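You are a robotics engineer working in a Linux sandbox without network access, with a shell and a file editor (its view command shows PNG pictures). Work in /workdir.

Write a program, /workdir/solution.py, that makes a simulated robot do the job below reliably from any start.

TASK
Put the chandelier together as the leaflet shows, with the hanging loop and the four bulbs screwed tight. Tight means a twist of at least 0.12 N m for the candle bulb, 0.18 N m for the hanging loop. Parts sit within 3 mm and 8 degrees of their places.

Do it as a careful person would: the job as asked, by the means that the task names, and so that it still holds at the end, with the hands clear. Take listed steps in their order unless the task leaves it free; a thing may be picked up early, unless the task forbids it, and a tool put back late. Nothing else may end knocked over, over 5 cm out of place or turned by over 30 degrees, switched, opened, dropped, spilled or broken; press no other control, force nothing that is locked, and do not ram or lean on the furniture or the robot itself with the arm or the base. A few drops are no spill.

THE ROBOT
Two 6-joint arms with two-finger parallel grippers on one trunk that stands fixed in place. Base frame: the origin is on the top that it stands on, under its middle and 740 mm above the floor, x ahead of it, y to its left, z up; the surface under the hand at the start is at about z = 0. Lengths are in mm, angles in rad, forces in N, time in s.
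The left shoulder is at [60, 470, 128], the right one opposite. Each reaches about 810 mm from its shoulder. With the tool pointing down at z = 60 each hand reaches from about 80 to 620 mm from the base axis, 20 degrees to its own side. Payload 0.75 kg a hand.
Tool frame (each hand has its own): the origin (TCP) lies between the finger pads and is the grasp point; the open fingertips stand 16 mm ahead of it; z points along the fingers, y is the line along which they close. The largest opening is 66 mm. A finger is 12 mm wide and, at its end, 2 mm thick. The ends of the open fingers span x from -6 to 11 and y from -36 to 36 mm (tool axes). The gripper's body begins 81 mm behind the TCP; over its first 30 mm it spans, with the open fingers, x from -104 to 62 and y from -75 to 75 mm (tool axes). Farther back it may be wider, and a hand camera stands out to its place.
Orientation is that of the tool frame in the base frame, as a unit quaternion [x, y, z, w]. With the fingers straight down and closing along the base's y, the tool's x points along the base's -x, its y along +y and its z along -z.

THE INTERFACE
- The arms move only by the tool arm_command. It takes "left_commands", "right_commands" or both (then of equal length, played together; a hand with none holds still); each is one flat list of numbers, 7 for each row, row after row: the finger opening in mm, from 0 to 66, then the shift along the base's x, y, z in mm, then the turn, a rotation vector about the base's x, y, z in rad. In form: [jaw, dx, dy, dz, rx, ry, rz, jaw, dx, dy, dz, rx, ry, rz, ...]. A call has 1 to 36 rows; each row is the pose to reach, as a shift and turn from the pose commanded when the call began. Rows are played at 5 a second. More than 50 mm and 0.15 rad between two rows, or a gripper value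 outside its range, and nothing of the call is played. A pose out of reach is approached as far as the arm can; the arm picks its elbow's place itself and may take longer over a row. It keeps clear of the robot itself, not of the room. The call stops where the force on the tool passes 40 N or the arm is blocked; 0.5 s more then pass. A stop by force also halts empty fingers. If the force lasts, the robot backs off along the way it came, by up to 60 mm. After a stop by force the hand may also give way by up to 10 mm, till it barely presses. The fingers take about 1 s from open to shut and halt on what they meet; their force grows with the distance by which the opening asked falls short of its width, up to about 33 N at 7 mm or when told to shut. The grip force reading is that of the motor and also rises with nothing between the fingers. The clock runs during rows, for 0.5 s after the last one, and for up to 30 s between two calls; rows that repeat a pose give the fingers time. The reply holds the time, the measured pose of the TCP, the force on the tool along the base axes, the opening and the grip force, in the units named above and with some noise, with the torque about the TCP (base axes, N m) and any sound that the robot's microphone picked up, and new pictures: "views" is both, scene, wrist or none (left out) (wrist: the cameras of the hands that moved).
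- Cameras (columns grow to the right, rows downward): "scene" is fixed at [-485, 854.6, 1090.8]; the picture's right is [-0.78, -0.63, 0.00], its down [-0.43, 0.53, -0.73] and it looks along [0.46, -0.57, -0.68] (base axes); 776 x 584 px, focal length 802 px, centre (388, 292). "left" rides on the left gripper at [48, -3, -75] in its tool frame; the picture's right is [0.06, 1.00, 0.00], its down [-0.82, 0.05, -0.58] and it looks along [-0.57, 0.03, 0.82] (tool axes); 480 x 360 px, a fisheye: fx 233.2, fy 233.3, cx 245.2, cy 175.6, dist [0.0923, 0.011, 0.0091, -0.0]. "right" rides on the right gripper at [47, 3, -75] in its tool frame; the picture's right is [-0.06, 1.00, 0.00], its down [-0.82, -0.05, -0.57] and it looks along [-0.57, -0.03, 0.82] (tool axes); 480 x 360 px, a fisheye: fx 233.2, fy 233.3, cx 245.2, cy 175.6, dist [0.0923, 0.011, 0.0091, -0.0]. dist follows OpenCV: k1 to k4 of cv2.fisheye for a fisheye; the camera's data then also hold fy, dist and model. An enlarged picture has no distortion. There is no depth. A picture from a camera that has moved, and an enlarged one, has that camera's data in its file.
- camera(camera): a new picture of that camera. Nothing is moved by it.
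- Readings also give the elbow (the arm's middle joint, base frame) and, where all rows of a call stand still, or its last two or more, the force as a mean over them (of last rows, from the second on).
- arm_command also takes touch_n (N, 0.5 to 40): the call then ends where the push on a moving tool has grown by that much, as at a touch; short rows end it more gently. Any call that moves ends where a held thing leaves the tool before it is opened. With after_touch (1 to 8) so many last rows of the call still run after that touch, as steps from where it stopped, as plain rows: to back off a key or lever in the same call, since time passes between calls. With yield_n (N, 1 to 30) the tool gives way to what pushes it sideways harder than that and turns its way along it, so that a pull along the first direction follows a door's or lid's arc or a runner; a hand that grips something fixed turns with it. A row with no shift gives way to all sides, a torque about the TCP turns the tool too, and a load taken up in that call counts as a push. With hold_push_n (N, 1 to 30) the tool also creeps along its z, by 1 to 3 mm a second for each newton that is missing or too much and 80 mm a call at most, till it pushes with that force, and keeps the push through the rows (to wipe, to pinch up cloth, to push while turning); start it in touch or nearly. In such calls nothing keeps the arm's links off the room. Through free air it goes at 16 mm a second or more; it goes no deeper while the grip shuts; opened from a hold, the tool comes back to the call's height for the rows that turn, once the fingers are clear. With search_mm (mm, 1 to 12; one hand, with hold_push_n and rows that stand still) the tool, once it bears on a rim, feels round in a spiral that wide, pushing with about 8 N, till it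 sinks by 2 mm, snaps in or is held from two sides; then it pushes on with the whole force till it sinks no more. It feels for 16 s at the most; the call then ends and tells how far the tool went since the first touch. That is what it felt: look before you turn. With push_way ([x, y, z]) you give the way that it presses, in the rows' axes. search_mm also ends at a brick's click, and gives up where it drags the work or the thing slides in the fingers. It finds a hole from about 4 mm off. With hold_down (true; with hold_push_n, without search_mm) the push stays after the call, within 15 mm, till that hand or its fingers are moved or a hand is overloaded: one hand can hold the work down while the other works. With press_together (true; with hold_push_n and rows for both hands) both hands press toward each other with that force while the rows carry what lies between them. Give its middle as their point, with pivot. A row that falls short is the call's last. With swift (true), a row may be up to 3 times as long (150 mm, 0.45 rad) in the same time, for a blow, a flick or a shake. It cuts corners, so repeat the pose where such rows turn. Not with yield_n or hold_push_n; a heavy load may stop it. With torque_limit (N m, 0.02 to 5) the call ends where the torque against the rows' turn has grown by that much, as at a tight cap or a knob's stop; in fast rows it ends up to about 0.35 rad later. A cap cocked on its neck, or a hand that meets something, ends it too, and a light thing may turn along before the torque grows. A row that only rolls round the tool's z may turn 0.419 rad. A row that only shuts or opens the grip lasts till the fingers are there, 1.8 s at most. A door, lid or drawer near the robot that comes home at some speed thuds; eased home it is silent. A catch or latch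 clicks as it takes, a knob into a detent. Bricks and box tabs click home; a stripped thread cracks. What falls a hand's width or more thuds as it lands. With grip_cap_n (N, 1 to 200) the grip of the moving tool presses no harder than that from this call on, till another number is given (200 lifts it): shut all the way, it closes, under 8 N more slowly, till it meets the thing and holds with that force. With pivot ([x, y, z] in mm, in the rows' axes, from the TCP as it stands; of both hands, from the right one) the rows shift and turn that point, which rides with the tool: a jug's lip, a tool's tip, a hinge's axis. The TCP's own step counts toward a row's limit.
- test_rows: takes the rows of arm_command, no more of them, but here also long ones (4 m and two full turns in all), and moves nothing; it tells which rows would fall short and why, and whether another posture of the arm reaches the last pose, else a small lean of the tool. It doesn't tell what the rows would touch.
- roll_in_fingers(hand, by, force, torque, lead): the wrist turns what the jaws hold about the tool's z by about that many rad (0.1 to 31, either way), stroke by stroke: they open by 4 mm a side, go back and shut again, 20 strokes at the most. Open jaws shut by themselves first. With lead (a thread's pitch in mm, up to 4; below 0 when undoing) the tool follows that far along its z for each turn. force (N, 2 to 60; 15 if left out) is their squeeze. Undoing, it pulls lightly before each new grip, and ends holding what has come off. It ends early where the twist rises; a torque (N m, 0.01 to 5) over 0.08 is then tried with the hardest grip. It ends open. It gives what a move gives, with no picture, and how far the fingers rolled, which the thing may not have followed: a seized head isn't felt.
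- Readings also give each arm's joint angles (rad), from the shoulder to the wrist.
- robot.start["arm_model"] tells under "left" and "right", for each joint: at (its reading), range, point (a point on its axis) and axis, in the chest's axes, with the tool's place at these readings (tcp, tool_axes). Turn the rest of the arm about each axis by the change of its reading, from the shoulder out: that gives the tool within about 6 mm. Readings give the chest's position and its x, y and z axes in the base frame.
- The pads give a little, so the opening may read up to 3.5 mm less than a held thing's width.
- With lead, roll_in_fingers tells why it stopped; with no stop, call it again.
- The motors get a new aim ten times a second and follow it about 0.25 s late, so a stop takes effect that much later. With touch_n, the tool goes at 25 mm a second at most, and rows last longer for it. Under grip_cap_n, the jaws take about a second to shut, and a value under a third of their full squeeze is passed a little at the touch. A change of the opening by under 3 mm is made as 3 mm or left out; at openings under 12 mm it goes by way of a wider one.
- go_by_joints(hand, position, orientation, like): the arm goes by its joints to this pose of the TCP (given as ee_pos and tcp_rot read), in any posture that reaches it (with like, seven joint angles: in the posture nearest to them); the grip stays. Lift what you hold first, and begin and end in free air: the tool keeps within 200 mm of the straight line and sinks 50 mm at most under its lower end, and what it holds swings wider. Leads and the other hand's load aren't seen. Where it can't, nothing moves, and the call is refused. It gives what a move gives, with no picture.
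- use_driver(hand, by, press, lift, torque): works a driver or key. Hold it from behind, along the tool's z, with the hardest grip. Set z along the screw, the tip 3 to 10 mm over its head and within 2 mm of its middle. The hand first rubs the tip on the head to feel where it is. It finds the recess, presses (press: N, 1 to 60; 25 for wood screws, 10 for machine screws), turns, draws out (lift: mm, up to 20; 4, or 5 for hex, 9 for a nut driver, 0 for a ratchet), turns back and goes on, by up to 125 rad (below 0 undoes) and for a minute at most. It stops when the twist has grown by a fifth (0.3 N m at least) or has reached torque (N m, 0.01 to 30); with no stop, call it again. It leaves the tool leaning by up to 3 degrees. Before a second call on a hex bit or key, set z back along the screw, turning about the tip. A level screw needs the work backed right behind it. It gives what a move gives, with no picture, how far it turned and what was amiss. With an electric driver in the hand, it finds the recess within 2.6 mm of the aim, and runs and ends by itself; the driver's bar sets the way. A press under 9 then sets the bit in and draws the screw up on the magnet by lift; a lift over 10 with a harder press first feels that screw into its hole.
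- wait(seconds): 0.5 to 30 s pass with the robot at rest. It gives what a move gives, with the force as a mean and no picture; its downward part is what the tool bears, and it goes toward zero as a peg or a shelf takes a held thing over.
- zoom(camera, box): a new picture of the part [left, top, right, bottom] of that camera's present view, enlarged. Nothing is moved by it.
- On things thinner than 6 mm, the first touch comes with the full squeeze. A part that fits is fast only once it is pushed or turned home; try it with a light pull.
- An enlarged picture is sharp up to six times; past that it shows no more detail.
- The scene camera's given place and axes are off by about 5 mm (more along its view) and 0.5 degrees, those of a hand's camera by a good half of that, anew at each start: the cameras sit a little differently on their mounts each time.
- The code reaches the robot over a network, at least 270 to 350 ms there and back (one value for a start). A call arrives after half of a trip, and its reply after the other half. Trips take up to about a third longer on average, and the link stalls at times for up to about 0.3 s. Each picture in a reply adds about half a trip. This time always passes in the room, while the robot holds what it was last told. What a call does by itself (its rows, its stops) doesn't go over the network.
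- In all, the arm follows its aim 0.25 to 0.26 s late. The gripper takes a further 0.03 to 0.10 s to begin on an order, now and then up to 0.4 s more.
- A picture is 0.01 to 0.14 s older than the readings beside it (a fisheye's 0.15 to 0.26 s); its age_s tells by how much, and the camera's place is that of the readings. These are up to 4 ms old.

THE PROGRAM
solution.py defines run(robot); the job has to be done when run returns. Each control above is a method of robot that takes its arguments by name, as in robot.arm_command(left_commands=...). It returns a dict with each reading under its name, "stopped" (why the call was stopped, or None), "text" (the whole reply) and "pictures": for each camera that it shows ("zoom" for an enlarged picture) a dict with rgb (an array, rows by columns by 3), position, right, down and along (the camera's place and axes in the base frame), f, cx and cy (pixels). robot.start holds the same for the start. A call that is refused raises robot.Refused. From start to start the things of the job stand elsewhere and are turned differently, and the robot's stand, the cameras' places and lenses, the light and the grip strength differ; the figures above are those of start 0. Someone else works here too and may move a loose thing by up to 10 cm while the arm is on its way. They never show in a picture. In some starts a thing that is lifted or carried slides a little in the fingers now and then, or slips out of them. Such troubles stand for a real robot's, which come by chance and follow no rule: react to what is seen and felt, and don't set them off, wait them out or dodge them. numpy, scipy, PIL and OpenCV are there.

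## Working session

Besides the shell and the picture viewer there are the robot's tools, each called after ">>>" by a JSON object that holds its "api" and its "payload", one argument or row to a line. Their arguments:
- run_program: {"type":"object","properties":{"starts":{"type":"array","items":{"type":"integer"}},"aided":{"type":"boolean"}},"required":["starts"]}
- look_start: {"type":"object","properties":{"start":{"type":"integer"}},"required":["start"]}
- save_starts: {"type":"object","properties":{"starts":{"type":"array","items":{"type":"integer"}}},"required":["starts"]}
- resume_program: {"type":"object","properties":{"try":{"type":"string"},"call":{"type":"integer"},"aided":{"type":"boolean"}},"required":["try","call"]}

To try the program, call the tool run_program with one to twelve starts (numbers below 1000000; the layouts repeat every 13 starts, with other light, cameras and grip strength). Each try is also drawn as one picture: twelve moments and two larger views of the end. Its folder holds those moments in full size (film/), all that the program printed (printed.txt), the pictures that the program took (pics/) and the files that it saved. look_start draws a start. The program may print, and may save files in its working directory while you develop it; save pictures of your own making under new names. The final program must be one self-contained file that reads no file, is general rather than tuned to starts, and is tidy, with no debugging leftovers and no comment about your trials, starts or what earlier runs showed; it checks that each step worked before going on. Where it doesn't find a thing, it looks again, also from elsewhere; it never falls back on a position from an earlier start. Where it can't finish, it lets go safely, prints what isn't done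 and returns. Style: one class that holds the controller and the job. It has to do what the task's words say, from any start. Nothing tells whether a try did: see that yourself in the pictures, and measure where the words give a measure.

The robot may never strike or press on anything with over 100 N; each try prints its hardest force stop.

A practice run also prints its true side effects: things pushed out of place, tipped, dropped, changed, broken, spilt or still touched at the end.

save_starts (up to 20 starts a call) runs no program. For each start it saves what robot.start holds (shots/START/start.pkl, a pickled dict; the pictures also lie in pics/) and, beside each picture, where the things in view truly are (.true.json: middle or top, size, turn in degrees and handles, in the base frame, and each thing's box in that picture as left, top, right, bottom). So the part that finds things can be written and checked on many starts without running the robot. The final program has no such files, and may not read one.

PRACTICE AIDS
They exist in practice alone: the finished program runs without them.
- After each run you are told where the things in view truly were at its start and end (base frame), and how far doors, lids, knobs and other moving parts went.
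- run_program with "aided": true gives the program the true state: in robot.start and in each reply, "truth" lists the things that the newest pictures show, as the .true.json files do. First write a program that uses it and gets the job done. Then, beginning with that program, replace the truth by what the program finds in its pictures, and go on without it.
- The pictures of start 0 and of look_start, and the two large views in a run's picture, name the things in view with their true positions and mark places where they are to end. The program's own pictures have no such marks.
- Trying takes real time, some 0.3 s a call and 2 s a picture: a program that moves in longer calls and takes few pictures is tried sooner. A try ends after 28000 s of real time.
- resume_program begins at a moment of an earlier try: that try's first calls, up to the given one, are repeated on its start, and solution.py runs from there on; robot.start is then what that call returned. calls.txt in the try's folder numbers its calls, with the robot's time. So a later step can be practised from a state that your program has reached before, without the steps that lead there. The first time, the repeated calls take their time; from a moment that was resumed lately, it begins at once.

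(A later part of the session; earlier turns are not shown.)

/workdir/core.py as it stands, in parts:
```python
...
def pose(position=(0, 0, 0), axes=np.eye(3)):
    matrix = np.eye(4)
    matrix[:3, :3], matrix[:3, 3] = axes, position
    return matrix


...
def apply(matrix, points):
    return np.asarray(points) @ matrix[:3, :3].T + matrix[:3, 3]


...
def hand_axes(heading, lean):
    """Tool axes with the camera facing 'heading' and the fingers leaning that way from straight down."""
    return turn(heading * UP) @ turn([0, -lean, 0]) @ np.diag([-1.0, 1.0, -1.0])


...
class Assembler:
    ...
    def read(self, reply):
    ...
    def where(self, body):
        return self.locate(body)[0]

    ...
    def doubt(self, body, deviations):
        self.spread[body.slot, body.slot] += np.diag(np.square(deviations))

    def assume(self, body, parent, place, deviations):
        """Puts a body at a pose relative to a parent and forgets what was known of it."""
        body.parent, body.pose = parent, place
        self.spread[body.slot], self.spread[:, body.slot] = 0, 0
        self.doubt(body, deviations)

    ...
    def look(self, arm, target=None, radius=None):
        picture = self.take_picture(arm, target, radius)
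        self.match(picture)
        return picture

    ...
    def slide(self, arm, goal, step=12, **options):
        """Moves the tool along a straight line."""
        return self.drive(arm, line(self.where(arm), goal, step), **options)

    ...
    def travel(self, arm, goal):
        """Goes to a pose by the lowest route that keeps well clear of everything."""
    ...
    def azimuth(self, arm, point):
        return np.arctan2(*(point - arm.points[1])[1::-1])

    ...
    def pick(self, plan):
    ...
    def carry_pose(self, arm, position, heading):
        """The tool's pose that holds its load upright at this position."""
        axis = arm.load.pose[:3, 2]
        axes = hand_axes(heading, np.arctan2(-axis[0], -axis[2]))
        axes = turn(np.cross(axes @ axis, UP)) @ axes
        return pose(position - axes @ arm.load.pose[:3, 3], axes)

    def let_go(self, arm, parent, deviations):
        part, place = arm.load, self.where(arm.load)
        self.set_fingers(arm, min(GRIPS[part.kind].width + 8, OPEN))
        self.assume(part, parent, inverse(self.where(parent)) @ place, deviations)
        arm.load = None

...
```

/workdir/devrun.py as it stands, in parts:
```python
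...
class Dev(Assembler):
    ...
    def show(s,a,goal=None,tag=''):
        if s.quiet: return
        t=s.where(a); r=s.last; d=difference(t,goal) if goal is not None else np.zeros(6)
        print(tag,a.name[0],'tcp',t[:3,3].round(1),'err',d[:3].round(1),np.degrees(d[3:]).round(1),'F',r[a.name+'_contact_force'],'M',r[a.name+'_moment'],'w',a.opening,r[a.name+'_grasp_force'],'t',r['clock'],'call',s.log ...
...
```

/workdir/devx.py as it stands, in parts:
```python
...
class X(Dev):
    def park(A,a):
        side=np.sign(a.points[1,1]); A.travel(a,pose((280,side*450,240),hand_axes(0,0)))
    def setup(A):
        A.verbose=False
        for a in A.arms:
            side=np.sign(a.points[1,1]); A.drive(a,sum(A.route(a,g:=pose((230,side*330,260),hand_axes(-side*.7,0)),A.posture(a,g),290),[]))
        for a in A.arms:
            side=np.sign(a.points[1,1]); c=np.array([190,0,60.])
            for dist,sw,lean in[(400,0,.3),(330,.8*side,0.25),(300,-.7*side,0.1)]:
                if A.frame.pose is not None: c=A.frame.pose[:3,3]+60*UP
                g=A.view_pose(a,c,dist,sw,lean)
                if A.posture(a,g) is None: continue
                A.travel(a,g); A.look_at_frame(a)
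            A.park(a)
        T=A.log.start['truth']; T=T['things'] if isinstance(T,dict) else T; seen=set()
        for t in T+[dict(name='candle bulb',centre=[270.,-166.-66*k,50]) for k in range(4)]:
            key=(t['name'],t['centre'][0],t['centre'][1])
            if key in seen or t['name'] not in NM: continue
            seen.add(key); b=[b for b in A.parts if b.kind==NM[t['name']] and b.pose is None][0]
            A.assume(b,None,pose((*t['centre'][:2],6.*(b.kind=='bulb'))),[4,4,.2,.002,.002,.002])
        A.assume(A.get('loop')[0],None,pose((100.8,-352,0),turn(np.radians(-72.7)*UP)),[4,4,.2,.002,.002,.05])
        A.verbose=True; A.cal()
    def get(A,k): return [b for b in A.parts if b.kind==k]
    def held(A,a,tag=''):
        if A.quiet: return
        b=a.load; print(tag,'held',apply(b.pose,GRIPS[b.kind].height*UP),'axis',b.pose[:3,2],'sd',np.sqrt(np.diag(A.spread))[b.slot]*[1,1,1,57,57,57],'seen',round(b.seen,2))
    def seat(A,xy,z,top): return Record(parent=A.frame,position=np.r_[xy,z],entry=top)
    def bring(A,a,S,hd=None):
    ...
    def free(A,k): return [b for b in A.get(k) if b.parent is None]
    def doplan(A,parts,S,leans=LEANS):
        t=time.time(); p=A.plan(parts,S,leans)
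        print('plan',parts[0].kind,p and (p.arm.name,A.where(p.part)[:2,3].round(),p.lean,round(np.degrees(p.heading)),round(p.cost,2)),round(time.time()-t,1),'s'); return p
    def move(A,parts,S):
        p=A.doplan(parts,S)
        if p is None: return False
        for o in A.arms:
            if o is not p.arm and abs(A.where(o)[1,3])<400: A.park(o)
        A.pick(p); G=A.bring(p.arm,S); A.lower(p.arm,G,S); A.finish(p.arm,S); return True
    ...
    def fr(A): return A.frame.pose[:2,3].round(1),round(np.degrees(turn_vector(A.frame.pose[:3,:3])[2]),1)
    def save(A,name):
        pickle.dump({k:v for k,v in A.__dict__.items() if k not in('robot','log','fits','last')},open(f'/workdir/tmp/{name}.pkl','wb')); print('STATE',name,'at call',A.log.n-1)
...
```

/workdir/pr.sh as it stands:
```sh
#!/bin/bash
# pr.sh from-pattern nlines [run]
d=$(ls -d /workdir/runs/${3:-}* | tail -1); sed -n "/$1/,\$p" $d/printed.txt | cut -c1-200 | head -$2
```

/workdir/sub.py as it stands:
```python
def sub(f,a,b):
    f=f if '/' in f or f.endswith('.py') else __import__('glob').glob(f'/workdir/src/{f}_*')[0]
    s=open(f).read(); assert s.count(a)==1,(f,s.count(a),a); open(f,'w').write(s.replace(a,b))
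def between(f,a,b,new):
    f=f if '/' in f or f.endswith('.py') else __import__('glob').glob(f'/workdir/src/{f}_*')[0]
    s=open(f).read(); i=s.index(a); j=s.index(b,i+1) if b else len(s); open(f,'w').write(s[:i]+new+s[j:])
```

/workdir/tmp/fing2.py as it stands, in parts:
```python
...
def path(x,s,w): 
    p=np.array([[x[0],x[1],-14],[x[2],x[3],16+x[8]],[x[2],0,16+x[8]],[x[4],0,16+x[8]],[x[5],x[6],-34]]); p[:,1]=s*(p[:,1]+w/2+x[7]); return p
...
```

```bash
cd /workdir && python - <<'E'
from sub import *
sub('devx.py',"        A.assume(A.get('loop')[0]","        if abs(A.get('vase')[0].pose[0,3]-64)<1: A.assume(A.get('loop')[0]")
E
cat > solution.py <<'E'
import sys; sys.path.insert(0,'/workdir')
from devx import *
from PIL import Image
def run(robot):
    print('T0',time.time()); A=X(robot); L,R=A.arms; A.setup(); A.verbose=False
    if A.get('loop')[0].pose is None:
        for kind,z in (('dish',42),('collar',44.3),('sleeve',60.3)):
            for k in (0,3): A.move(A.free(kind),A.seat(POSTS[k][:2,3],z,POST_TOP))
        A.park(L); A.park(R); print('T1',time.time()); return
    xy=POSTS[2][:2,3]; S=A.seat(xy,98,POST_TOP); p=A.doplan(A.get('bulb'),S,(0,)); a=p.arm; b=p.part; A.pick(p)
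    c=np.array([200,-110,150.]); A.travel(a,A.carry_pose(a,c,1.2)); A.doubt(b,[1,.1,1,.005,.03,0]); A.look(a,c+45*UP,70); A.held(a)
    g=pose((150,60,215),hand_axes(-1.35,.55)); A.travel(L,g); A.look(L,c+20*UP,50); A.look(L,c+40*UP,90); A.park(L)
    P=lambda z: apply(A.frame.pose,np.r_[xy,z]); hd=A.azimuth(R,P(0))-.3; top=POST_TOP
    A.save('bulbheld'); G=A.bring(a,S,hd)
    for z in (top-5,top-10,top-15):
        A.slide(a,G(z),3,learn=False); A.show(a,G(z),f'down {z}'); print('  z',A.where(b)[2,3])
    A.let_go(a,A.frame,[1,1,1.5,.05,.05,0]); A.look(a,P(150),80); print('stands',b.pose[:3,3]-P(0)+A.frame.pose[:3,3],b.pose[:3,2],b.seen); A.save('bulbin')
    r=A.read(A.robot.roll_in_fingers(hand='right',by=12,force=15,torque=.2,lead=1.5)); print([l for l in r['text'].split('\n') if not l.startswith(('left','chest'))])
    A.doubt(b,[1,1,4,.02,.02,0]); A.doubt(A.frame,[2,2,0,0,0,.03]); A.look(a,P(150),110); print('after',b.pose[:3,3],b.pose[:3,2],b.seen,A.fr()); print('T1',time.time())
E
```

```text
(no output)
```

>>> {"api": "run_program", "payload": {
  "starts": [9,5],
  "aided": true
}}

```text
start 9: the program ran to its end; ended at 191 s after 42 calls; force stops 0; side effects: none; picture: runs/023_start9/film.png
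truly, at the start (base frame, mm): drip dish middle [10.0, 116.0, 9.0], turned -95.0 degrees; candle collar middle [250.0, 192.0, 8.0], turned -120.0 degrees; candle sleeve middle [133.0, -180.0, 25.0], turned -72.0 degrees; drip dish middle [45.0, 327.0, 9.0], turned -71.0 degrees; candle collar middle [232.0, 300.0, 8.0], turned -80.0 degrees; candle sleeve middle [155.0, -129.0, 25.0], turned -120.0 degrees; drip dish middle [123.0, 192.0, 9.0], turned -105.0 degrees; candle collar middle [337.0, 317.0, 8.0], turned -98.0 degrees; candle sleeve middle [116.0, -274.0, 25.0], turned -107.0 degrees; drip dish middle [152.0, 304.0, 9.0], turned -83.0 degrees; candle collar middle [184.0, 447.0, 8.0], turned -100.0 degrees; candle sleeve middle [217.0, -344.0, 25.0], turned -106.0 degrees; center vase middle [64.0, -161.0, 34.0], turned -111.0 degrees; neck bead middle [42.0, -281.0, 14.0], turned -113.0 degrees; candle bulb middle [270.0, -166.0, 50.0], turned -90.0 degrees; candle bulb middle [270.0, -232.0, 50.0], turned -90.0 degrees
truly, at the end (base frame, mm): drip dish middle [10.0, 116.0, 9.0], turned -95.0 degrees; candle collar middle [250.0, 192.0, 8.0], turned -120.0 degrees; candle sleeve middle [133.0, -180.0, 25.0], turned -72.0 degrees; drip dish middle [45.0, 327.0, 9.0], turned -71.0 degrees; candle collar middle [232.0, 300.0, 8.0], turned -80.0 degrees; candle sleeve middle [155.0, -129.0, 25.0], turned -120.0 degrees; drip dish middle [123.0, 192.0, 9.0], turned -105.0 degrees; candle collar middle [337.0, 317.0, 8.0], turned -98.0 degrees; candle sleeve middle [116.0, -274.0, 25.0], turned -107.0 degrees; drip dish middle [152.0, 304.0, 9.0], turned -83.0 degrees; candle collar middle [184.0, 447.0, 8.0], turned -100.0 degrees; candle sleeve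 middle [217.0, -344.0, 25.0], turned -106.0 degrees; center vase middle [64.0, -161.0, 34.0], turned -111.0 degrees; neck bead middle [42.0, -281.0, 14.0], turned -113.0 degrees; candle bulb middle [92.0, -54.0, 148.0], turned -88.0 degrees; candle bulb middle [270.0, -232.0, 50.0], turned -90.0 degrees
.98  1.24] sd [0.36 0.37 0.59 0.18 0.49 0.36] shift [-0.49 -1.59 -1.08] mount [ 1.82  2.76 -3.99] lag [-0.11 -0.68 -4.75] [ 3.75 14.19  2.04 -0.15 10.51  0.36 -1.38  0.34 -0.1  23.58 18.15] slack [5.  8.  7.  1.5 1.5 3. ]
frame [193.07  29.48   0.01] [0.02 0.01 0.68]
plan bulb ('right', array([ 270., -166.]), 0, 90, np.float64(0.1)) 0.5 s
at grip r tcp [ 277.1 -166.5   56.1] err [-0.1 -1.1  1.1] [-0.2  0.1 -0.3] F [-1.1, -3.4, -0.1] M [0.09, 0.05, 0.03] w 51.1 0.1 t 75.2 call 22
lifted r tcp [ 277.  -165.4   77.9] err [0. 0. 0.] [0. 0. 0.] F [-2.8, -1.2, -1.6] M [-0.04, -0.04, 0.01] w 33.1 12.9 t 81.4 call 24
 held [ 0.27 -0.13  6.26] axis [-0.01 -0.   -1.  ] sd [0.72 0.27 0.56 0.28 0.67 0.  ] seen 0.65
STATE bulbheld at call 30
hover r tcp [ 96.6 -59.3 177.2] err [-1.5 -0.8 -0.6] [ 0.2 -0.2  0.1] F [0.8, 0.0, -1.0] M [-0.09, 0.0, 0.07] w 33.1 13.4 t 103.8 call 31
 held [-0.75 -0.23  8.55] axis [-0.02 -0.   -1.  ] sd [0.65 0.26 0.4  0.27 0.62 0.  ] seen 0.53
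above r tcp [ 96.3 -59.6 170.4] err [-0.7  0.2 -0.4] [-0.1  0.1 -0.1] F [-0.4, -1.1, -2.3] M [-0.04, -0.01, -0.01] w 33.1 13.0 t 108.2 call 34
 held [-0.66 -0.13  8.46] axis [-0.02 -0.   -1.  ] sd [0.5  0.25 0.36 0.25 0.48 0.  ] seen 0.47
above r tcp [ 96.7 -59.3 170.2] err [-0.5  0.4 -0.5] [-0.2  0.  -0. ] F [-0.4, -1.1, -2.3] M [-0.04, -0.01, -0.01] w 33.1 13.0 t 108.2 call 35
down 108.0 r tcp [ 96.2 -60.7 162.3] err [-1.  -1.   0.6] [-0.   0.1  0. ] F [-0.2, -6.3, -3.4] M [0.05, -0.04, 0.0] w 33.1 12.9 t 111.0 call 36
  z 108.89280657687391
down 103.0 r tcp [ 97.1 -59.3 158.2] err [-0.1  0.4  1.5] [ 0.2  0.1 -0. ] F [1.1, -2.0, -0.5] M [0.05, 0.04, 0.03] w 33.1 13.2 t 112.9 call 37
  z 104.72453979667641
down 98.0 r tcp [ 96.4 -59.5 158. ] err [-0.7  0.3  6.3] [0.5 0.  0.1] F [0.0, 2.2, 5.7] M [-0.02, 0.1, 0.04] w 33.1 13.1 t 114.9 call 38
  z 104.53126166279608
stands [ -0.22   1.29 102.64] [-0.    0.01  1.  ] 0.6195652173913043
STATE bulbin at call 40
['clock: 190.2', 'right_ee_pos: [96.2, -64.2, 151.8]', 'right_tcp_rot: [0.582, 0.812, -0.022, -0.023]', 'right_contact_force: [-1.0, 0.3, 1.4]', 'right_mean force: [-0.63, 0.32, 2.29]', 'right_moment: [-0.08, 0.02, 0.09]', 'right_gripper_width: 65.5', 'right_grasp_force: 0.0', 'right_joint angles: [1.45, 0.194, 0.0, 1.578, 0.065, 1.386, 2.683]', 'right_elbow: [74.0, -353.9, 411.0]', 'fingers rolled: 5.899', 'strokes: 6']
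after [-88.51 -88.88 103.11] [-0.   -0.01  1.  ] 0.8131313131313131 (array([183.9,  30.2]), np.float64(-2.1))
T1 1798572523.779891

start 5: the program ran to its end; ended at 387 s after 160 calls; force stops 1, the hardest at 40 N; side effects: none; picture: runs/023_start5/film.png
truly, at the start (base frame, mm): drip dish middle [58.0, 203.0, 9.0], turned -76.0 degrees; candle collar middle [241.0, 234.0, 8.0], turned -119.0 degrees; candle sleeve middle [200.0, -154.0, 25.0], turned -104.0 degrees; drip dish middle [42.0, 301.0, 9.0], turned -100.0 degrees; candle collar middle [288.0, 291.0, 8.0], turned -91.0 degrees; candle sleeve middle [201.0, -256.0, 25.0], turned -87.0 degrees; drip dish middle [141.0, 189.0, 9.0], turned -101.0 degrees; candle collar middle [218.0, 328.0, 8.0], turned -81.0 degrees; candle sleeve middle [90.0, -242.0, 25.0], turned -101.0 degrees; drip dish middle [154.0, 350.0, 9.0], turned -85.0 degrees; candle collar middle [263.0, 411.0, 8.0], turned -60.0 degrees; candle sleeve middle [157.0, -256.0, 25.0], turned -92.0 degrees; center vase middle [34.0, -149.0, 34.0], turned -62.0 degrees; neck bead middle [107.0, -126.0, 14.0], turned -90.0 degrees; candle bulb middle [270.0, -166.0, 50.0], turned -90.0 degrees; candle bulb middle [270.0, -232.0, 50.0], turned -90.0 degrees
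truly, at the end (base frame, mm): drip dish middle [290.0, 100.0, 51.0], turned -114.0 degrees; candle collar middle [291.0, 100.0, 53.0], turned -81.0 degrees; candle sleeve middle [290.0, 100.0, 86.0], turned -113.0 degrees; drip dish middle [42.0, 301.0, 9.0], turned -100.0 degrees; candle collar middle [273.0, -76.0, 74.0], turned -91.0 degrees; candle sleeve middle [201.0, -256.0, 25.0], turned -87.0 degrees; drip dish middle [255.0, -72.0, 51.0], turned -50.0 degrees; candle collar middle [218.0, 328.0, 8.0], turned -81.0 degrees; candle sleeve middle [284.0, 8.0, 12.0], turned 157.0 degrees; drip dish middle [154.0, 350.0, 9.0], turned -85.0 degrees; candle sleeve middle [157.0, -256.0, 25.0], turned -92.0 degrees; center vase middle [34.0, -149.0, 34.0], turned -62.0 degrees; neck bead middle [107.0, -126.0, 14.0], turned -90.0 degrees; candle bulb middle [270.0, -166.0, 50.0], turned -90.0 degrees; candle bulb middle [270.0, -232.0, 50.0], turned -90.0 degrees; candle bulb middle [270.0, -298.0, 50.0], turned -90.0 degrees
.0, -0.6] M [-0.06, -0.07, -0.08] w 24.2 12.7 t 287.7 call 115
 held [4.95 0.21 3.66] axis [-0.57 -0.   -0.82] sd [0.25 0.18 0.21 0.37 0.49 0.  ] seen 0.81
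above l tcp [270.  118.  157.9] err [-0.7 -0.   1. ] [-0.1 -0.2 -0.4] F [0.3, 1.9, -1.1] M [-0.06, -0.13, -0.1] w 24.2 12.4 t 296.7 call 121
down 101 l tcp [271.5 117.9 140. ] err [ 0.8 -0.1 -0.9] [0.2 0.1 0. ] F [1.0, -0.4, -0.7] M [0.08, 0.07, -0.02] w 24.2 12.5 t 299.3 call 122
down 69 l tcp [271.5 117.7 109. ] err [ 0.8 -0.4 -0.2] [-0.1  0.4  0.3] F [0.5, -3.1, 0.9] M [0.13, 0.02, 0.08] w 24.2 16.0 t 301.9 call 123
down 61 l tcp [271.2 117.7 101.7] err [ 0.5 -0.4  0.4] [-0.4  0.1  0.2] F [-0.7, 1.0, 0.6] M [-0.13, 0.0, 0.06] w 24.2 16.1 t 303.8 call 124
placed [-0.17  0.07  0.93] [ 0. -0.  1.] 0.96 frame [182.88  30.07   0.01] [ 0.04 -0.02  0.82]
plan sleeve ('right', array([  90., -242.]), 0.0, 140, np.float64(0.18)) 1.0 s
at grip r tcp [  87.6 -243.5   37. ] err [ 0.1 -0.6 -0.9] [-0.1 -0.  -0.5] F [-0.5, -2.3, 1.1] M [-0.09, 0.03, 0.02] w 42.1 0.0 t 331.4 call 135
lifted r tcp [  88.1 -241.5   60.8] err [0. 0. 0.] [0. 0. 0.] F [-0.9, 2.9, -0.4] M [-0.11, -0.04, -0.03] w 25.0 16.3 t 337.2 call 137
place 0.03 59.99999999999999
hover r tcp [272.3 -54.8 167.6] err [-0.9  0.5  3.4] [ 0.3 -0.2 -0.2] F [-0.1, 0.5, 1.0] M [-0.05, 0.11, -0.09] w 25.0 16.8 t 344.1 call 138
 held [1.93 0.01 2.82] axis [-0.  0. -1.] sd [0.42 0.22 0.3  0.37 0.66 0.  ] seen 0.88
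above r tcp [274.4 -57.4 154.8] err [ 1.4 -1.7  0.9] [ 0.  -0.  -0.1] F [-0.8, -4.6, 4.2] M [-0.09, -0.19, 0.0] w 24.2 13.6 t 354.9 call 145
 held [1.93 0.01 2.82] axis [-0.  0. -1.] sd [0.42 0.22 0.3  0.37 0.66 0.  ] seen 0.25
above r tcp [274.9 -56.7 154.2] err [ 2.1 -0.8  0.4] [ 0.1 -0.2 -0.1] F [4.9, 4.1, 12.6] M [-0.34, -0.18, 0.1] w 24.6 14.0 t 365.4 call 152
down 101 r tcp [275.1 -56.1 139.2] err [ 2.3 -0.1  1.4] [ 0.2 -0.2 -0.2] F [2.2, -3.1, 9.5] M [-0.07, -0.3, 0.14] w 24.2 13.6 t 368.0 call 153
  STOPPED stopped in row 7 (right hand): the force on the tool passed its limit at 40 N (the readings are from after the stop); the commanded pose is now the measured one
down 69 r tcp [279.7 -54.8 129.5] err [ 6.9  1.2 23.4] [ 1.5 -1.2 -0.4] F [-0.6, -0.4, -3.1] M [0.1, -0.05, 0.0] w 24.2 13.3 t 370.2 call 154
down 61 r tcp [269.1 -53.8 104.7] err [-3.7  2.2  6.6] [ 0.6 -0.4  0.6] F [-2.8, -4.3, -2.5] M [0.1, -0.06, -0.01] w 24.2 13.2 t 372.8 call 155
placed [0. 0. 0.] [0. 0. 1.] 0.0 frame [182.84  30.2    0.08] [0.02 0.01 0.37]
T1 1798572736.2262502
```

```bash
cd /workdir; grep -E "^T[01]" runs/02[34]*/printed.txt; ./pr.sh plan 30 023 | cut -c1-600;  ./pr.sh plan 100 024 | grep -E "plan|place|down|Error|STOP" | cut -c1-120
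```

```text
runs/023_start5/printed.txt:T0 1798572391.76422
runs/023_start5/printed.txt:T1 1798572736.2262502
runs/023_start9/printed.txt:T0 1798572391.7761264
runs/023_start9/printed.txt:T1 1798572523.779891
plan bulb ('right', array([ 270., -166.]), 0, 90, np.float64(0.1)) 0.5 s
at grip r tcp [ 277.1 -166.5   56.1] err [-0.1 -1.1  1.1] [-0.2  0.1 -0.3] F [-1.1, -3.4, -0.1] M [0.09, 0.05, 0.03] w 51.1 0.1 t 75.2 call 22
lifted r tcp [ 277.  -165.4   77.9] err [0. 0. 0.] [0. 0. 0.] F [-2.8, -1.2, -1.6] M [-0.04, -0.04, 0.01] w 33.1 12.9 t 81.4 call 24
 held [ 0.27 -0.13  6.26] axis [-0.01 -0.   -1.  ] sd [0.72 0.27 0.56 0.28 0.67 0.  ] seen 0.65
STATE bulbheld at call 30
hover r tcp [ 96.6 -59.3 177.2] err [-1.5 -0.8 -0.6] [ 0.2 -0.2  0.1] F [0.8, 0.0, -1.0] M [-0.09, 0.0, 0.07] w 33.1 13.4 t 103.8 call 31
 held [-0.75 -0.23  8.55] axis [-0.02 -0.   -1.  ] sd [0.65 0.26 0.4  0.27 0.62 0.  ] seen 0.53
above r tcp [ 96.3 -59.6 170.4] err [-0.7  0.2 -0.4] [-0.1  0.1 -0.1] F [-0.4, -1.1, -2.3] M [-0.04, -0.01, -0.01] w 33.1 13.0 t 108.2 call 34
 held [-0.66 -0.13  8.46] axis [-0.02 -0.   -1.  ] sd [0.5  0.25 0.36 0.25 0.48 0.  ] seen 0.47
above r tcp [ 96.7 -59.3 170.2] err [-0.5  0.4 -0.5] [-0.2  0.  -0. ] F [-0.4, -1.1, -2.3] M [-0.04, -0.01, -0.01] w 33.1 13.0 t 108.2 call 35
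down 108.0 r tcp [ 96.2 -60.7 162.3] err [-1.  -1.   0.6] [-0.   0.1  0. ] F [-0.2, -6.3, -3.4] M [0.05, -0.04, 0.0] w 33.1 12.9 t 111.0 call 36
  z 108.89280657687391
down 103.0 r tcp [ 97.1 -59.3 158.2] err [-0.1  0.4  1.5] [ 0.2  0.1 -0. ] F [1.1, -2.0, -0.5] M [0.05, 0.04, 0.03] w 33.1 13.2 t 112.9 call 37
  z 104.72453979667641
down 98.0 r tcp [ 96.4 -59.5 158. ] err [-0.7  0.3  6.3] [0.5 0.  0.1] F [0.0, 2.2, 5.7] M [-0.02, 0.1, 0.04] w 33.1 13.1 t 114.9 call 38
  z 104.53126166279608
stands [ -0.22   1.29 102.64] [-0.    0.01  1.  ] 0.6195652173913043
STATE bulbin at call 40
['clock: 190.2', 'right_ee_pos: [96.2, -64.2, 151.8]', 'right_tcp_rot: [0.582, 0.812, -0.022, -0.023]', 'right_contact_force: [-1.0, 0.3, 1.4]', 'right_mean force: [-0.63, 0.32, 2.29]', 'right_moment:
after [-88.51 -88.88 103.11] [-0.   -0.01  1.  ] 0.8131313131313131 (array([183.9,  30.2]), np.float64(-2.1))
T1 1798572523.779891ls: cannot access '/workdir/runs/024*': No such file or directory
sed: can't read /printed.txt: No such file or directory
```

```bash
cd /workdir && ls && wc -l src/*.py devrun.py devx.py && cat src/p1_geometry.py src/p2_shapes.py
```

```text
__pycache__
build.sh
calls.py
core.py
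devlog.py
devrun.py
devx.py
dv.py
e1.py
fit.py
mont.py
old
ov.py
pics
plot.py
pr.sh
rd.py
runs
shots
solution.py
src
start0
sub.py
tmp
viz.py
  107 src/p1_geometry.py
  129 src/p2_shapes.py
  216 src/p3_pictures.py
   24 src/p4_const.py
  228 src/p5_estimate.py
  173 src/p6_motion.py
   21 src/p7_survey.py
  146 src/p8_handle.py
   37 devrun.py
   70 devx.py
 1151 total
"""Puts the chandelier together with two arms and their hand cameras.

Every picture is matched against models of the parts. One Kalman filter turns the matches into the
places of the parts, their places in the fingers, and the errors of the joints and camera mounts.
Poses are 4 x 4 matrices in the base frame; lengths are in mm and angles in rad.
"""
from types import SimpleNamespace as Record

import cv2
import numpy as np
from scipy.linalg import block_diag
from scipy.ndimage import maximum_filter1d
from scipy.spatial.transform import Rotation

UP = np.array([0.0, 0.0, 1.0])


# ---------------------------------------------------------------- Poses

def turn(vector):
    return Rotation.from_rotvec(vector).as_matrix()


def turn_vector(matrix):
    return Rotation.from_matrix(matrix).as_rotvec()


def unit(vectors):
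    return vectors / np.linalg.norm(vectors, axis=-1, keepdims=True)


def pose(position=(0, 0, 0), axes=np.eye(3)):
    matrix = np.eye(4)
    matrix[:3, :3], matrix[:3, 3] = axes, position
    return matrix


def inverse(matrix):
    return pose(-matrix[:3, 3] @ matrix[:3, :3], matrix[:3, :3].T)


def apply(matrix, points):
    return np.asarray(points) @ matrix[:3, :3].T + matrix[:3, 3]


def raised(matrix, height):
    return pose(height * UP) @ matrix


def drawn_back(tool, height):
    """The tool drawn back along its fingers till it has risen by this height."""
    return tool @ pose(height / tool[2, 2] * UP)


def nudged(matrix, twist):
    """The pose shifted by twist[:3] and turned about its own origin by twist[3:]."""
    return pose(matrix[:3, 3] + twist[:3], turn(twist[3:]) @ matrix[:3, :3])


def difference(a, b):
    """The twist that takes pose b to pose a."""
    return np.r_[a[:3, 3] - b[:3, 3], turn_vector(a[:3, :3] @ b[:3, :3].T)]


def line(start, goal, step, swing=0.1):
    """Evenly spaced poses from start to goal, the start left out."""
    twist = difference(goal, start)
    count = int(max(np.linalg.norm(twist[:3]) / step, np.linalg.norm(twist[3:]) / swing)) + 1
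    return [nudged(start, twist * (k + 1) / count) for k in range(count)]


def carry(lever):
    """Maps the twist of a point to that of another point on the same body, 'lever' away."""
    matrix = np.eye(6)
    matrix[:3, 3:] = np.cross(np.eye(3), lever).T
    return matrix


def hand_axes(heading, lean):
    """Tool axes with the camera facing 'heading' and the fingers leaning that way from straight down."""
    return turn(heading * UP) @ turn([0, -lean, 0]) @ np.diag([-1.0, 1.0, -1.0])


def forward(arm, joints):
    """The tool's pose at these joint angles, its Jacobian and a point on each joint's axis."""
    link, axes, points = np.eye(4), [], []
    for point, axis, rotation in zip(arm.points, arm.axes, turn(arm.axes * (joints - arm.at)[:, None])):
        axes.append(link[:3, :3] @ axis)
        points.append(apply(link, point))
        link = link @ pose(point - rotation @ point, rotation)
    tool, axes, points = link @ arm.home, np.array(axes), np.array(points)
    return tool, np.vstack([np.cross(axes, tool[:3, 3] - points).T, axes.T]), points


def solve(arm, tool, joints):
    """The joint angles for this pose of the tool, in the posture nearest to the given ones."""
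    weights = np.array([1, 1, 1, 200, 200, 200])
    for _ in range(40):
        reached, jacobian, _ = forward(arm, joints)
        miss, jacobian = weights * difference(tool, reached), weights[:, None] * jacobian
        if np.linalg.norm(miss) < 0.01:
            break
        step = np.linalg.solve(jacobian.T @ jacobian + 4 * np.eye(6), jacobian.T @ miss)
        joints = joints + step * min(1, 0.4 / np.abs(step).max())
    return joints


# ---------------------------------------------------------------- Shapes

def turned(material, section, place=np.eye(4)):
    """A piece that is round about its z. The section is a loop of (radius, height, sharp edge)."""
    section = np.array(section, float)
    corners, sharp = section[:, :2], section[:, 2] > 0
    sides = np.roll(corners, -1, axis=0) - corners
    normals = unit(sides[:, ::-1] * [1, -1])
    before = np.roll(normals, 1, axis=0)
    outward = (before + normals) / (1 + (before * normals).sum(1, keepdims=True))
    middle = (corners[:, 1].min() + corners[:, 1].max()) / 2
    around = np.arange(8) * np.pi / 4
    rims = [(corners[:, 0].max() * np.cos(a), corners[:, 0].max() * np.sin(a), z)
            for a in around for z in (corners[:, 1].min(), corners[:, 1].max())]
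    return Record(material=material, place=place, rims=np.array(rims), corners=corners, sharp=sharp, sides=sides, normals=normals,
                  core=corners - 0.15 * outward * np.where(corners[:, :1] > 0, 1, [0, 1]), middle=middle * UP,
                  size=np.linalg.norm(corners - [0, middle], axis=1).max())


def hides(piece, points, eye):
    """Which of the points the piece hides from the eye, all in the piece's own axes."""
    way = eye - points
    (r, z), (dr, dz) = piece.core.T, (np.roll(piece.core, -1, axis=0) - piece.core).T
    dz = np.where(np.abs(dz) < 1e-3, 1e-3, dz)
    rise = np.where(np.abs(way[:, 2:]) < 1e-2, 1e-2, way[:, 2:])
    slant = way[:, :2] / rise
    level = points[:, None, :2] + slant[:, None] * (z - points[:, 2:])[..., None]
    drift = slant[:, None] * dz[:, None]
    a = (drift ** 2).sum(-1) - dr ** 2 + 1e-12
    b = (level * drift).sum(-1) - r * dr
    square = b ** 2 - a * ((level ** 2).sum(-1) - r ** 2)
    hidden = np.zeros(len(points), bool)
    for sign in (-1, 1):
        share = (sign * np.sqrt(np.maximum(square, 0)) - b) / a
        ahead = (z + share * dz - points[:, 2:]) / rise
        hidden |= ((square > 0) & (share >= 0) & (share <= 1) & (ahead > 0) & (ahead < 1)).any(1)
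    return hidden


def outline(piece, eye, spacing):
    """The edges that the eye sees, in the piece's own axes: points, their outward normals square
    to the line of sight, and whether the background lies beyond them."""
    distance, heading = np.hypot(eye[0], eye[1]), np.arctan2(eye[1], eye[0])
    lean = distance * piece.normals[:, 0]
    offset = (piece.normals * (piece.corners - [0, eye[2]])).sum(1)
    rows = []
    for i, (r, z) in enumerate(piece.corners):
        if r > 0:
            count = int(np.clip(2 * np.pi * r / spacing, 12, 120))
            angle = (np.arange(count) + 0.5) * 2 * np.pi / count
            faces = [lean[k] * np.cos(angle) > offset[k] for k in (i - 1, i)]
            convex = piece.sides[i - 1] @ piece.normals[i] > 0
            angle = angle[(faces[0] != faces[1]) & convex | faces[0] & faces[1] & piece.sharp[i]]
            rim = [r, z, *(piece.normals[i - 1] + piece.normals[i]), 0, 1, 0]
            rows += [[a, *rim] for a in angle]
        if lean[i] > abs(offset[i]):
            count = int(np.linalg.norm(piece.sides[i]) / spacing + 0.5)
            angle, flank = np.arccos(offset[i] / lean[i]), [*piece.normals[i], piece.sides[i, 0], 0, piece.sides[i, 1]]
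            rows += [[a, *(piece.corners[i] + (k + 0.5) / count * piece.sides[i]), *flank]
                     for k in range(count) for a in (-angle, angle)]
    angle, r, z, out_r, out_z, way_r, way_around, way_z = np.reshape(rows, (-1, 8)).T[..., None]
    radial = np.hstack([np.cos(angle + heading), np.sin(angle + heading), 0 * angle])
    points = r * radial + z * UP
    normals = unit(np.cross(points - eye, way_r * radial + way_around * np.cross(UP, radial) + way_z * UP))
    normals *= np.where((normals * (out_r * radial + out_z * UP)).sum(1, keepdims=True) < 0, -1, 1)
    seen = ~hides(piece, points, eye)
    points, normals = points[seen], normals[seen]
    return points, normals, ~hides(piece, eye + 3 * (points + 0.6 * normals - eye), eye)


POSTS = [pose((88.39 * x, 88.39 * y, 0)) for x, y in ((1, 1), (-1, 1), (-1, -1), (1, -1))]
SHOULDER, POST_TOP, ROD_TOP = 42.0, 113.0, 150.7
HUB = turned("brass", [(0, 0, 0), (27, 0, 0), (33.3, 10, 1), (33.3, 25.5, 1), (19, 36, 0), (20, 36, 1),
                       (20, SHOULDER, 1), (0, SHOULDER, 0)])
POST = [(0, SHOULDER, 0), (9.5, SHOULDER, 1), (9.5, POST_TOP - 1, 0), (8.5, POST_TOP, 0), (7.2, POST_TOP, 0),
        (6.2, POST_TOP - 1, 1), (6.2, POST_TOP - 15, 0), (0, POST_TOP - 15, 0)]
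FLANGE = [(0, SHOULDER - 3, 0), (16, SHOULDER - 3, 1), (16, SHOULDER, 1), (0, SHOULDER, 0)]
RING = [(16 + 3.45 * np.cos(a), 3.45 * np.sin(a), 0) for a in np.arange(12) * np.pi / 6]
PIECES = {
    "frame": [HUB, *[turned("black", POST, place) for place in POSTS],
              *[turned("brass", FLANGE, place) for place in POSTS],
              turned(None, [(0, SHOULDER, 0), (5, SHOULDER, 0), (5, 138, 0), (0, 138, 0)]),
              turned("brass", [(0, 138, 0), (5, 138, 1), (5, ROD_TOP - 1.5, 1), (3.9, ROD_TOP, 1), (0, ROD_TOP, 0)])],
    "vase": [turned("teal", [(5.5, 0, 0), (18, 0, 0), (24.3, 8, 0), (27.2, 16, 0), (27.1, 26, 0), (24.4, 38, 0),
                             (18.7, 52, 0), (13, 68, 1), (6.5, 68, 1), (5.5, 67, 1)])],
    "bead": [turned("brown", [(5.5, 0, 0), (11, 0, 0), (15.9, 5, 0), (17.3, 11, 0), (17.3, 17, 0), (15.9, 23, 0),
                              (11, 28, 1), (6.6, 28, 1), (5.5, 26.9, 1)])],
    "loop": [turned("brass", [(0, 0, 0), (13.4, 0, 1), (13.4, 15, 1), (8, 20, 1), (0, 20, 0)]),
             turned("brass", RING, pose((0, 0, 36), turn([np.pi / 2, 0, 0])))],
    "dish": [turned("brass", [(10.2, 0, 0), (21.5, 0, 1), (29, 7.5, 1), (29, 17, 1), (27.8, 17, 0), (27.8, 8.5, 1),
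                              (21, 2.3, 1), (10.2, 2.3, 0)])],
    "collar": [turned("black", [(10.1, 0, 0), (15, 0, 0), (16.2, 2.3, 0), (16.2, 13.7, 0), (15, 16, 1), (11, 16, 1),
                                (10.1, 15.1, 1)])],
    "sleeve": [turned("cream", [(10.6, 0, 0), (13, 0, 1), (13, 50, 1), (10.6, 50, 1)])],
    "bulb": [turned("white", [(0, 12, 0), (8.8, 12, 1), (10.7, 20.3, 0), (16.9, 35, 0), (17.5, 42, 0),
                              (16.4, 58.8, 0), (11.5, 70.9, 0), (4.4, 86.4, 0), (2.5, 87.8, 0), (0, 87.8, 0)])],
}
COUNTS = {"vase": 1, "bead": 1, "loop": 1, "dish": 4, "collar": 4, "sleeve": 4, "bulb": 4}

# How each kind is held: its width, the height on it that is gripped, where that lies in the tool's axes, the force.
GRIPS = {
    "vase": Record(width=54.4, height=23, point=(2, 0, 10), force=25, drop=1),
    "bead": Record(width=34.6, height=14, point=(2, 0, 7), force=20, drop=1),
    "loop": Record(width=26.8, height=10, point=(0.5, 0, 10.5), force=30, drop=0),
    "dish": Record(width=58.0, height=12, point=(2, 0, 7.5), force=20, drop=1),
    "collar": Record(width=32.4, height=10, point=(2, 0, 9.5), force=20, drop=7),
    "sleeve": Record(width=26.0, height=34, point=(2, 0, 4), force=15, drop=1),
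    "post": Record(width=19.0, height=90, point=(2, 0, 4), force=20, drop=0),
    "bulb": Record(width=35.0, height=45, point=(0.5, 0, 4), force=15, drop=0),
}

# The outline of a finger as its camera sees it, in the tool's axes, with y counted from its face.
FINGER = np.array([(12.8, 18, -14), (7.2, 3.2, 16), (7.2, 0, 16), (-2.25, 0, 16), (-21.1, 5.4, -34)])


def finger_outline(side, opening):
    return (FINGER + [0, opening / 2, 0]) * [1, side, 1]


def behind_fingers(points, eye, opening):
    """Which of the points a finger hides from the eye, all in the tool's axes."""
    rays, hidden = unit(points - eye), np.zeros(len(points), bool)
    for side in (-1, 1):
        corners = finger_outline(side, opening) - eye
        borders = side * unit(np.cross(corners[[1, 3, 4]], corners[[0, 2, 3]]))
        hidden |= (rays @ borders.T > -0.012).all(1) & (side * points[:, 1] > opening / 2 - 3)
    return hidden
```

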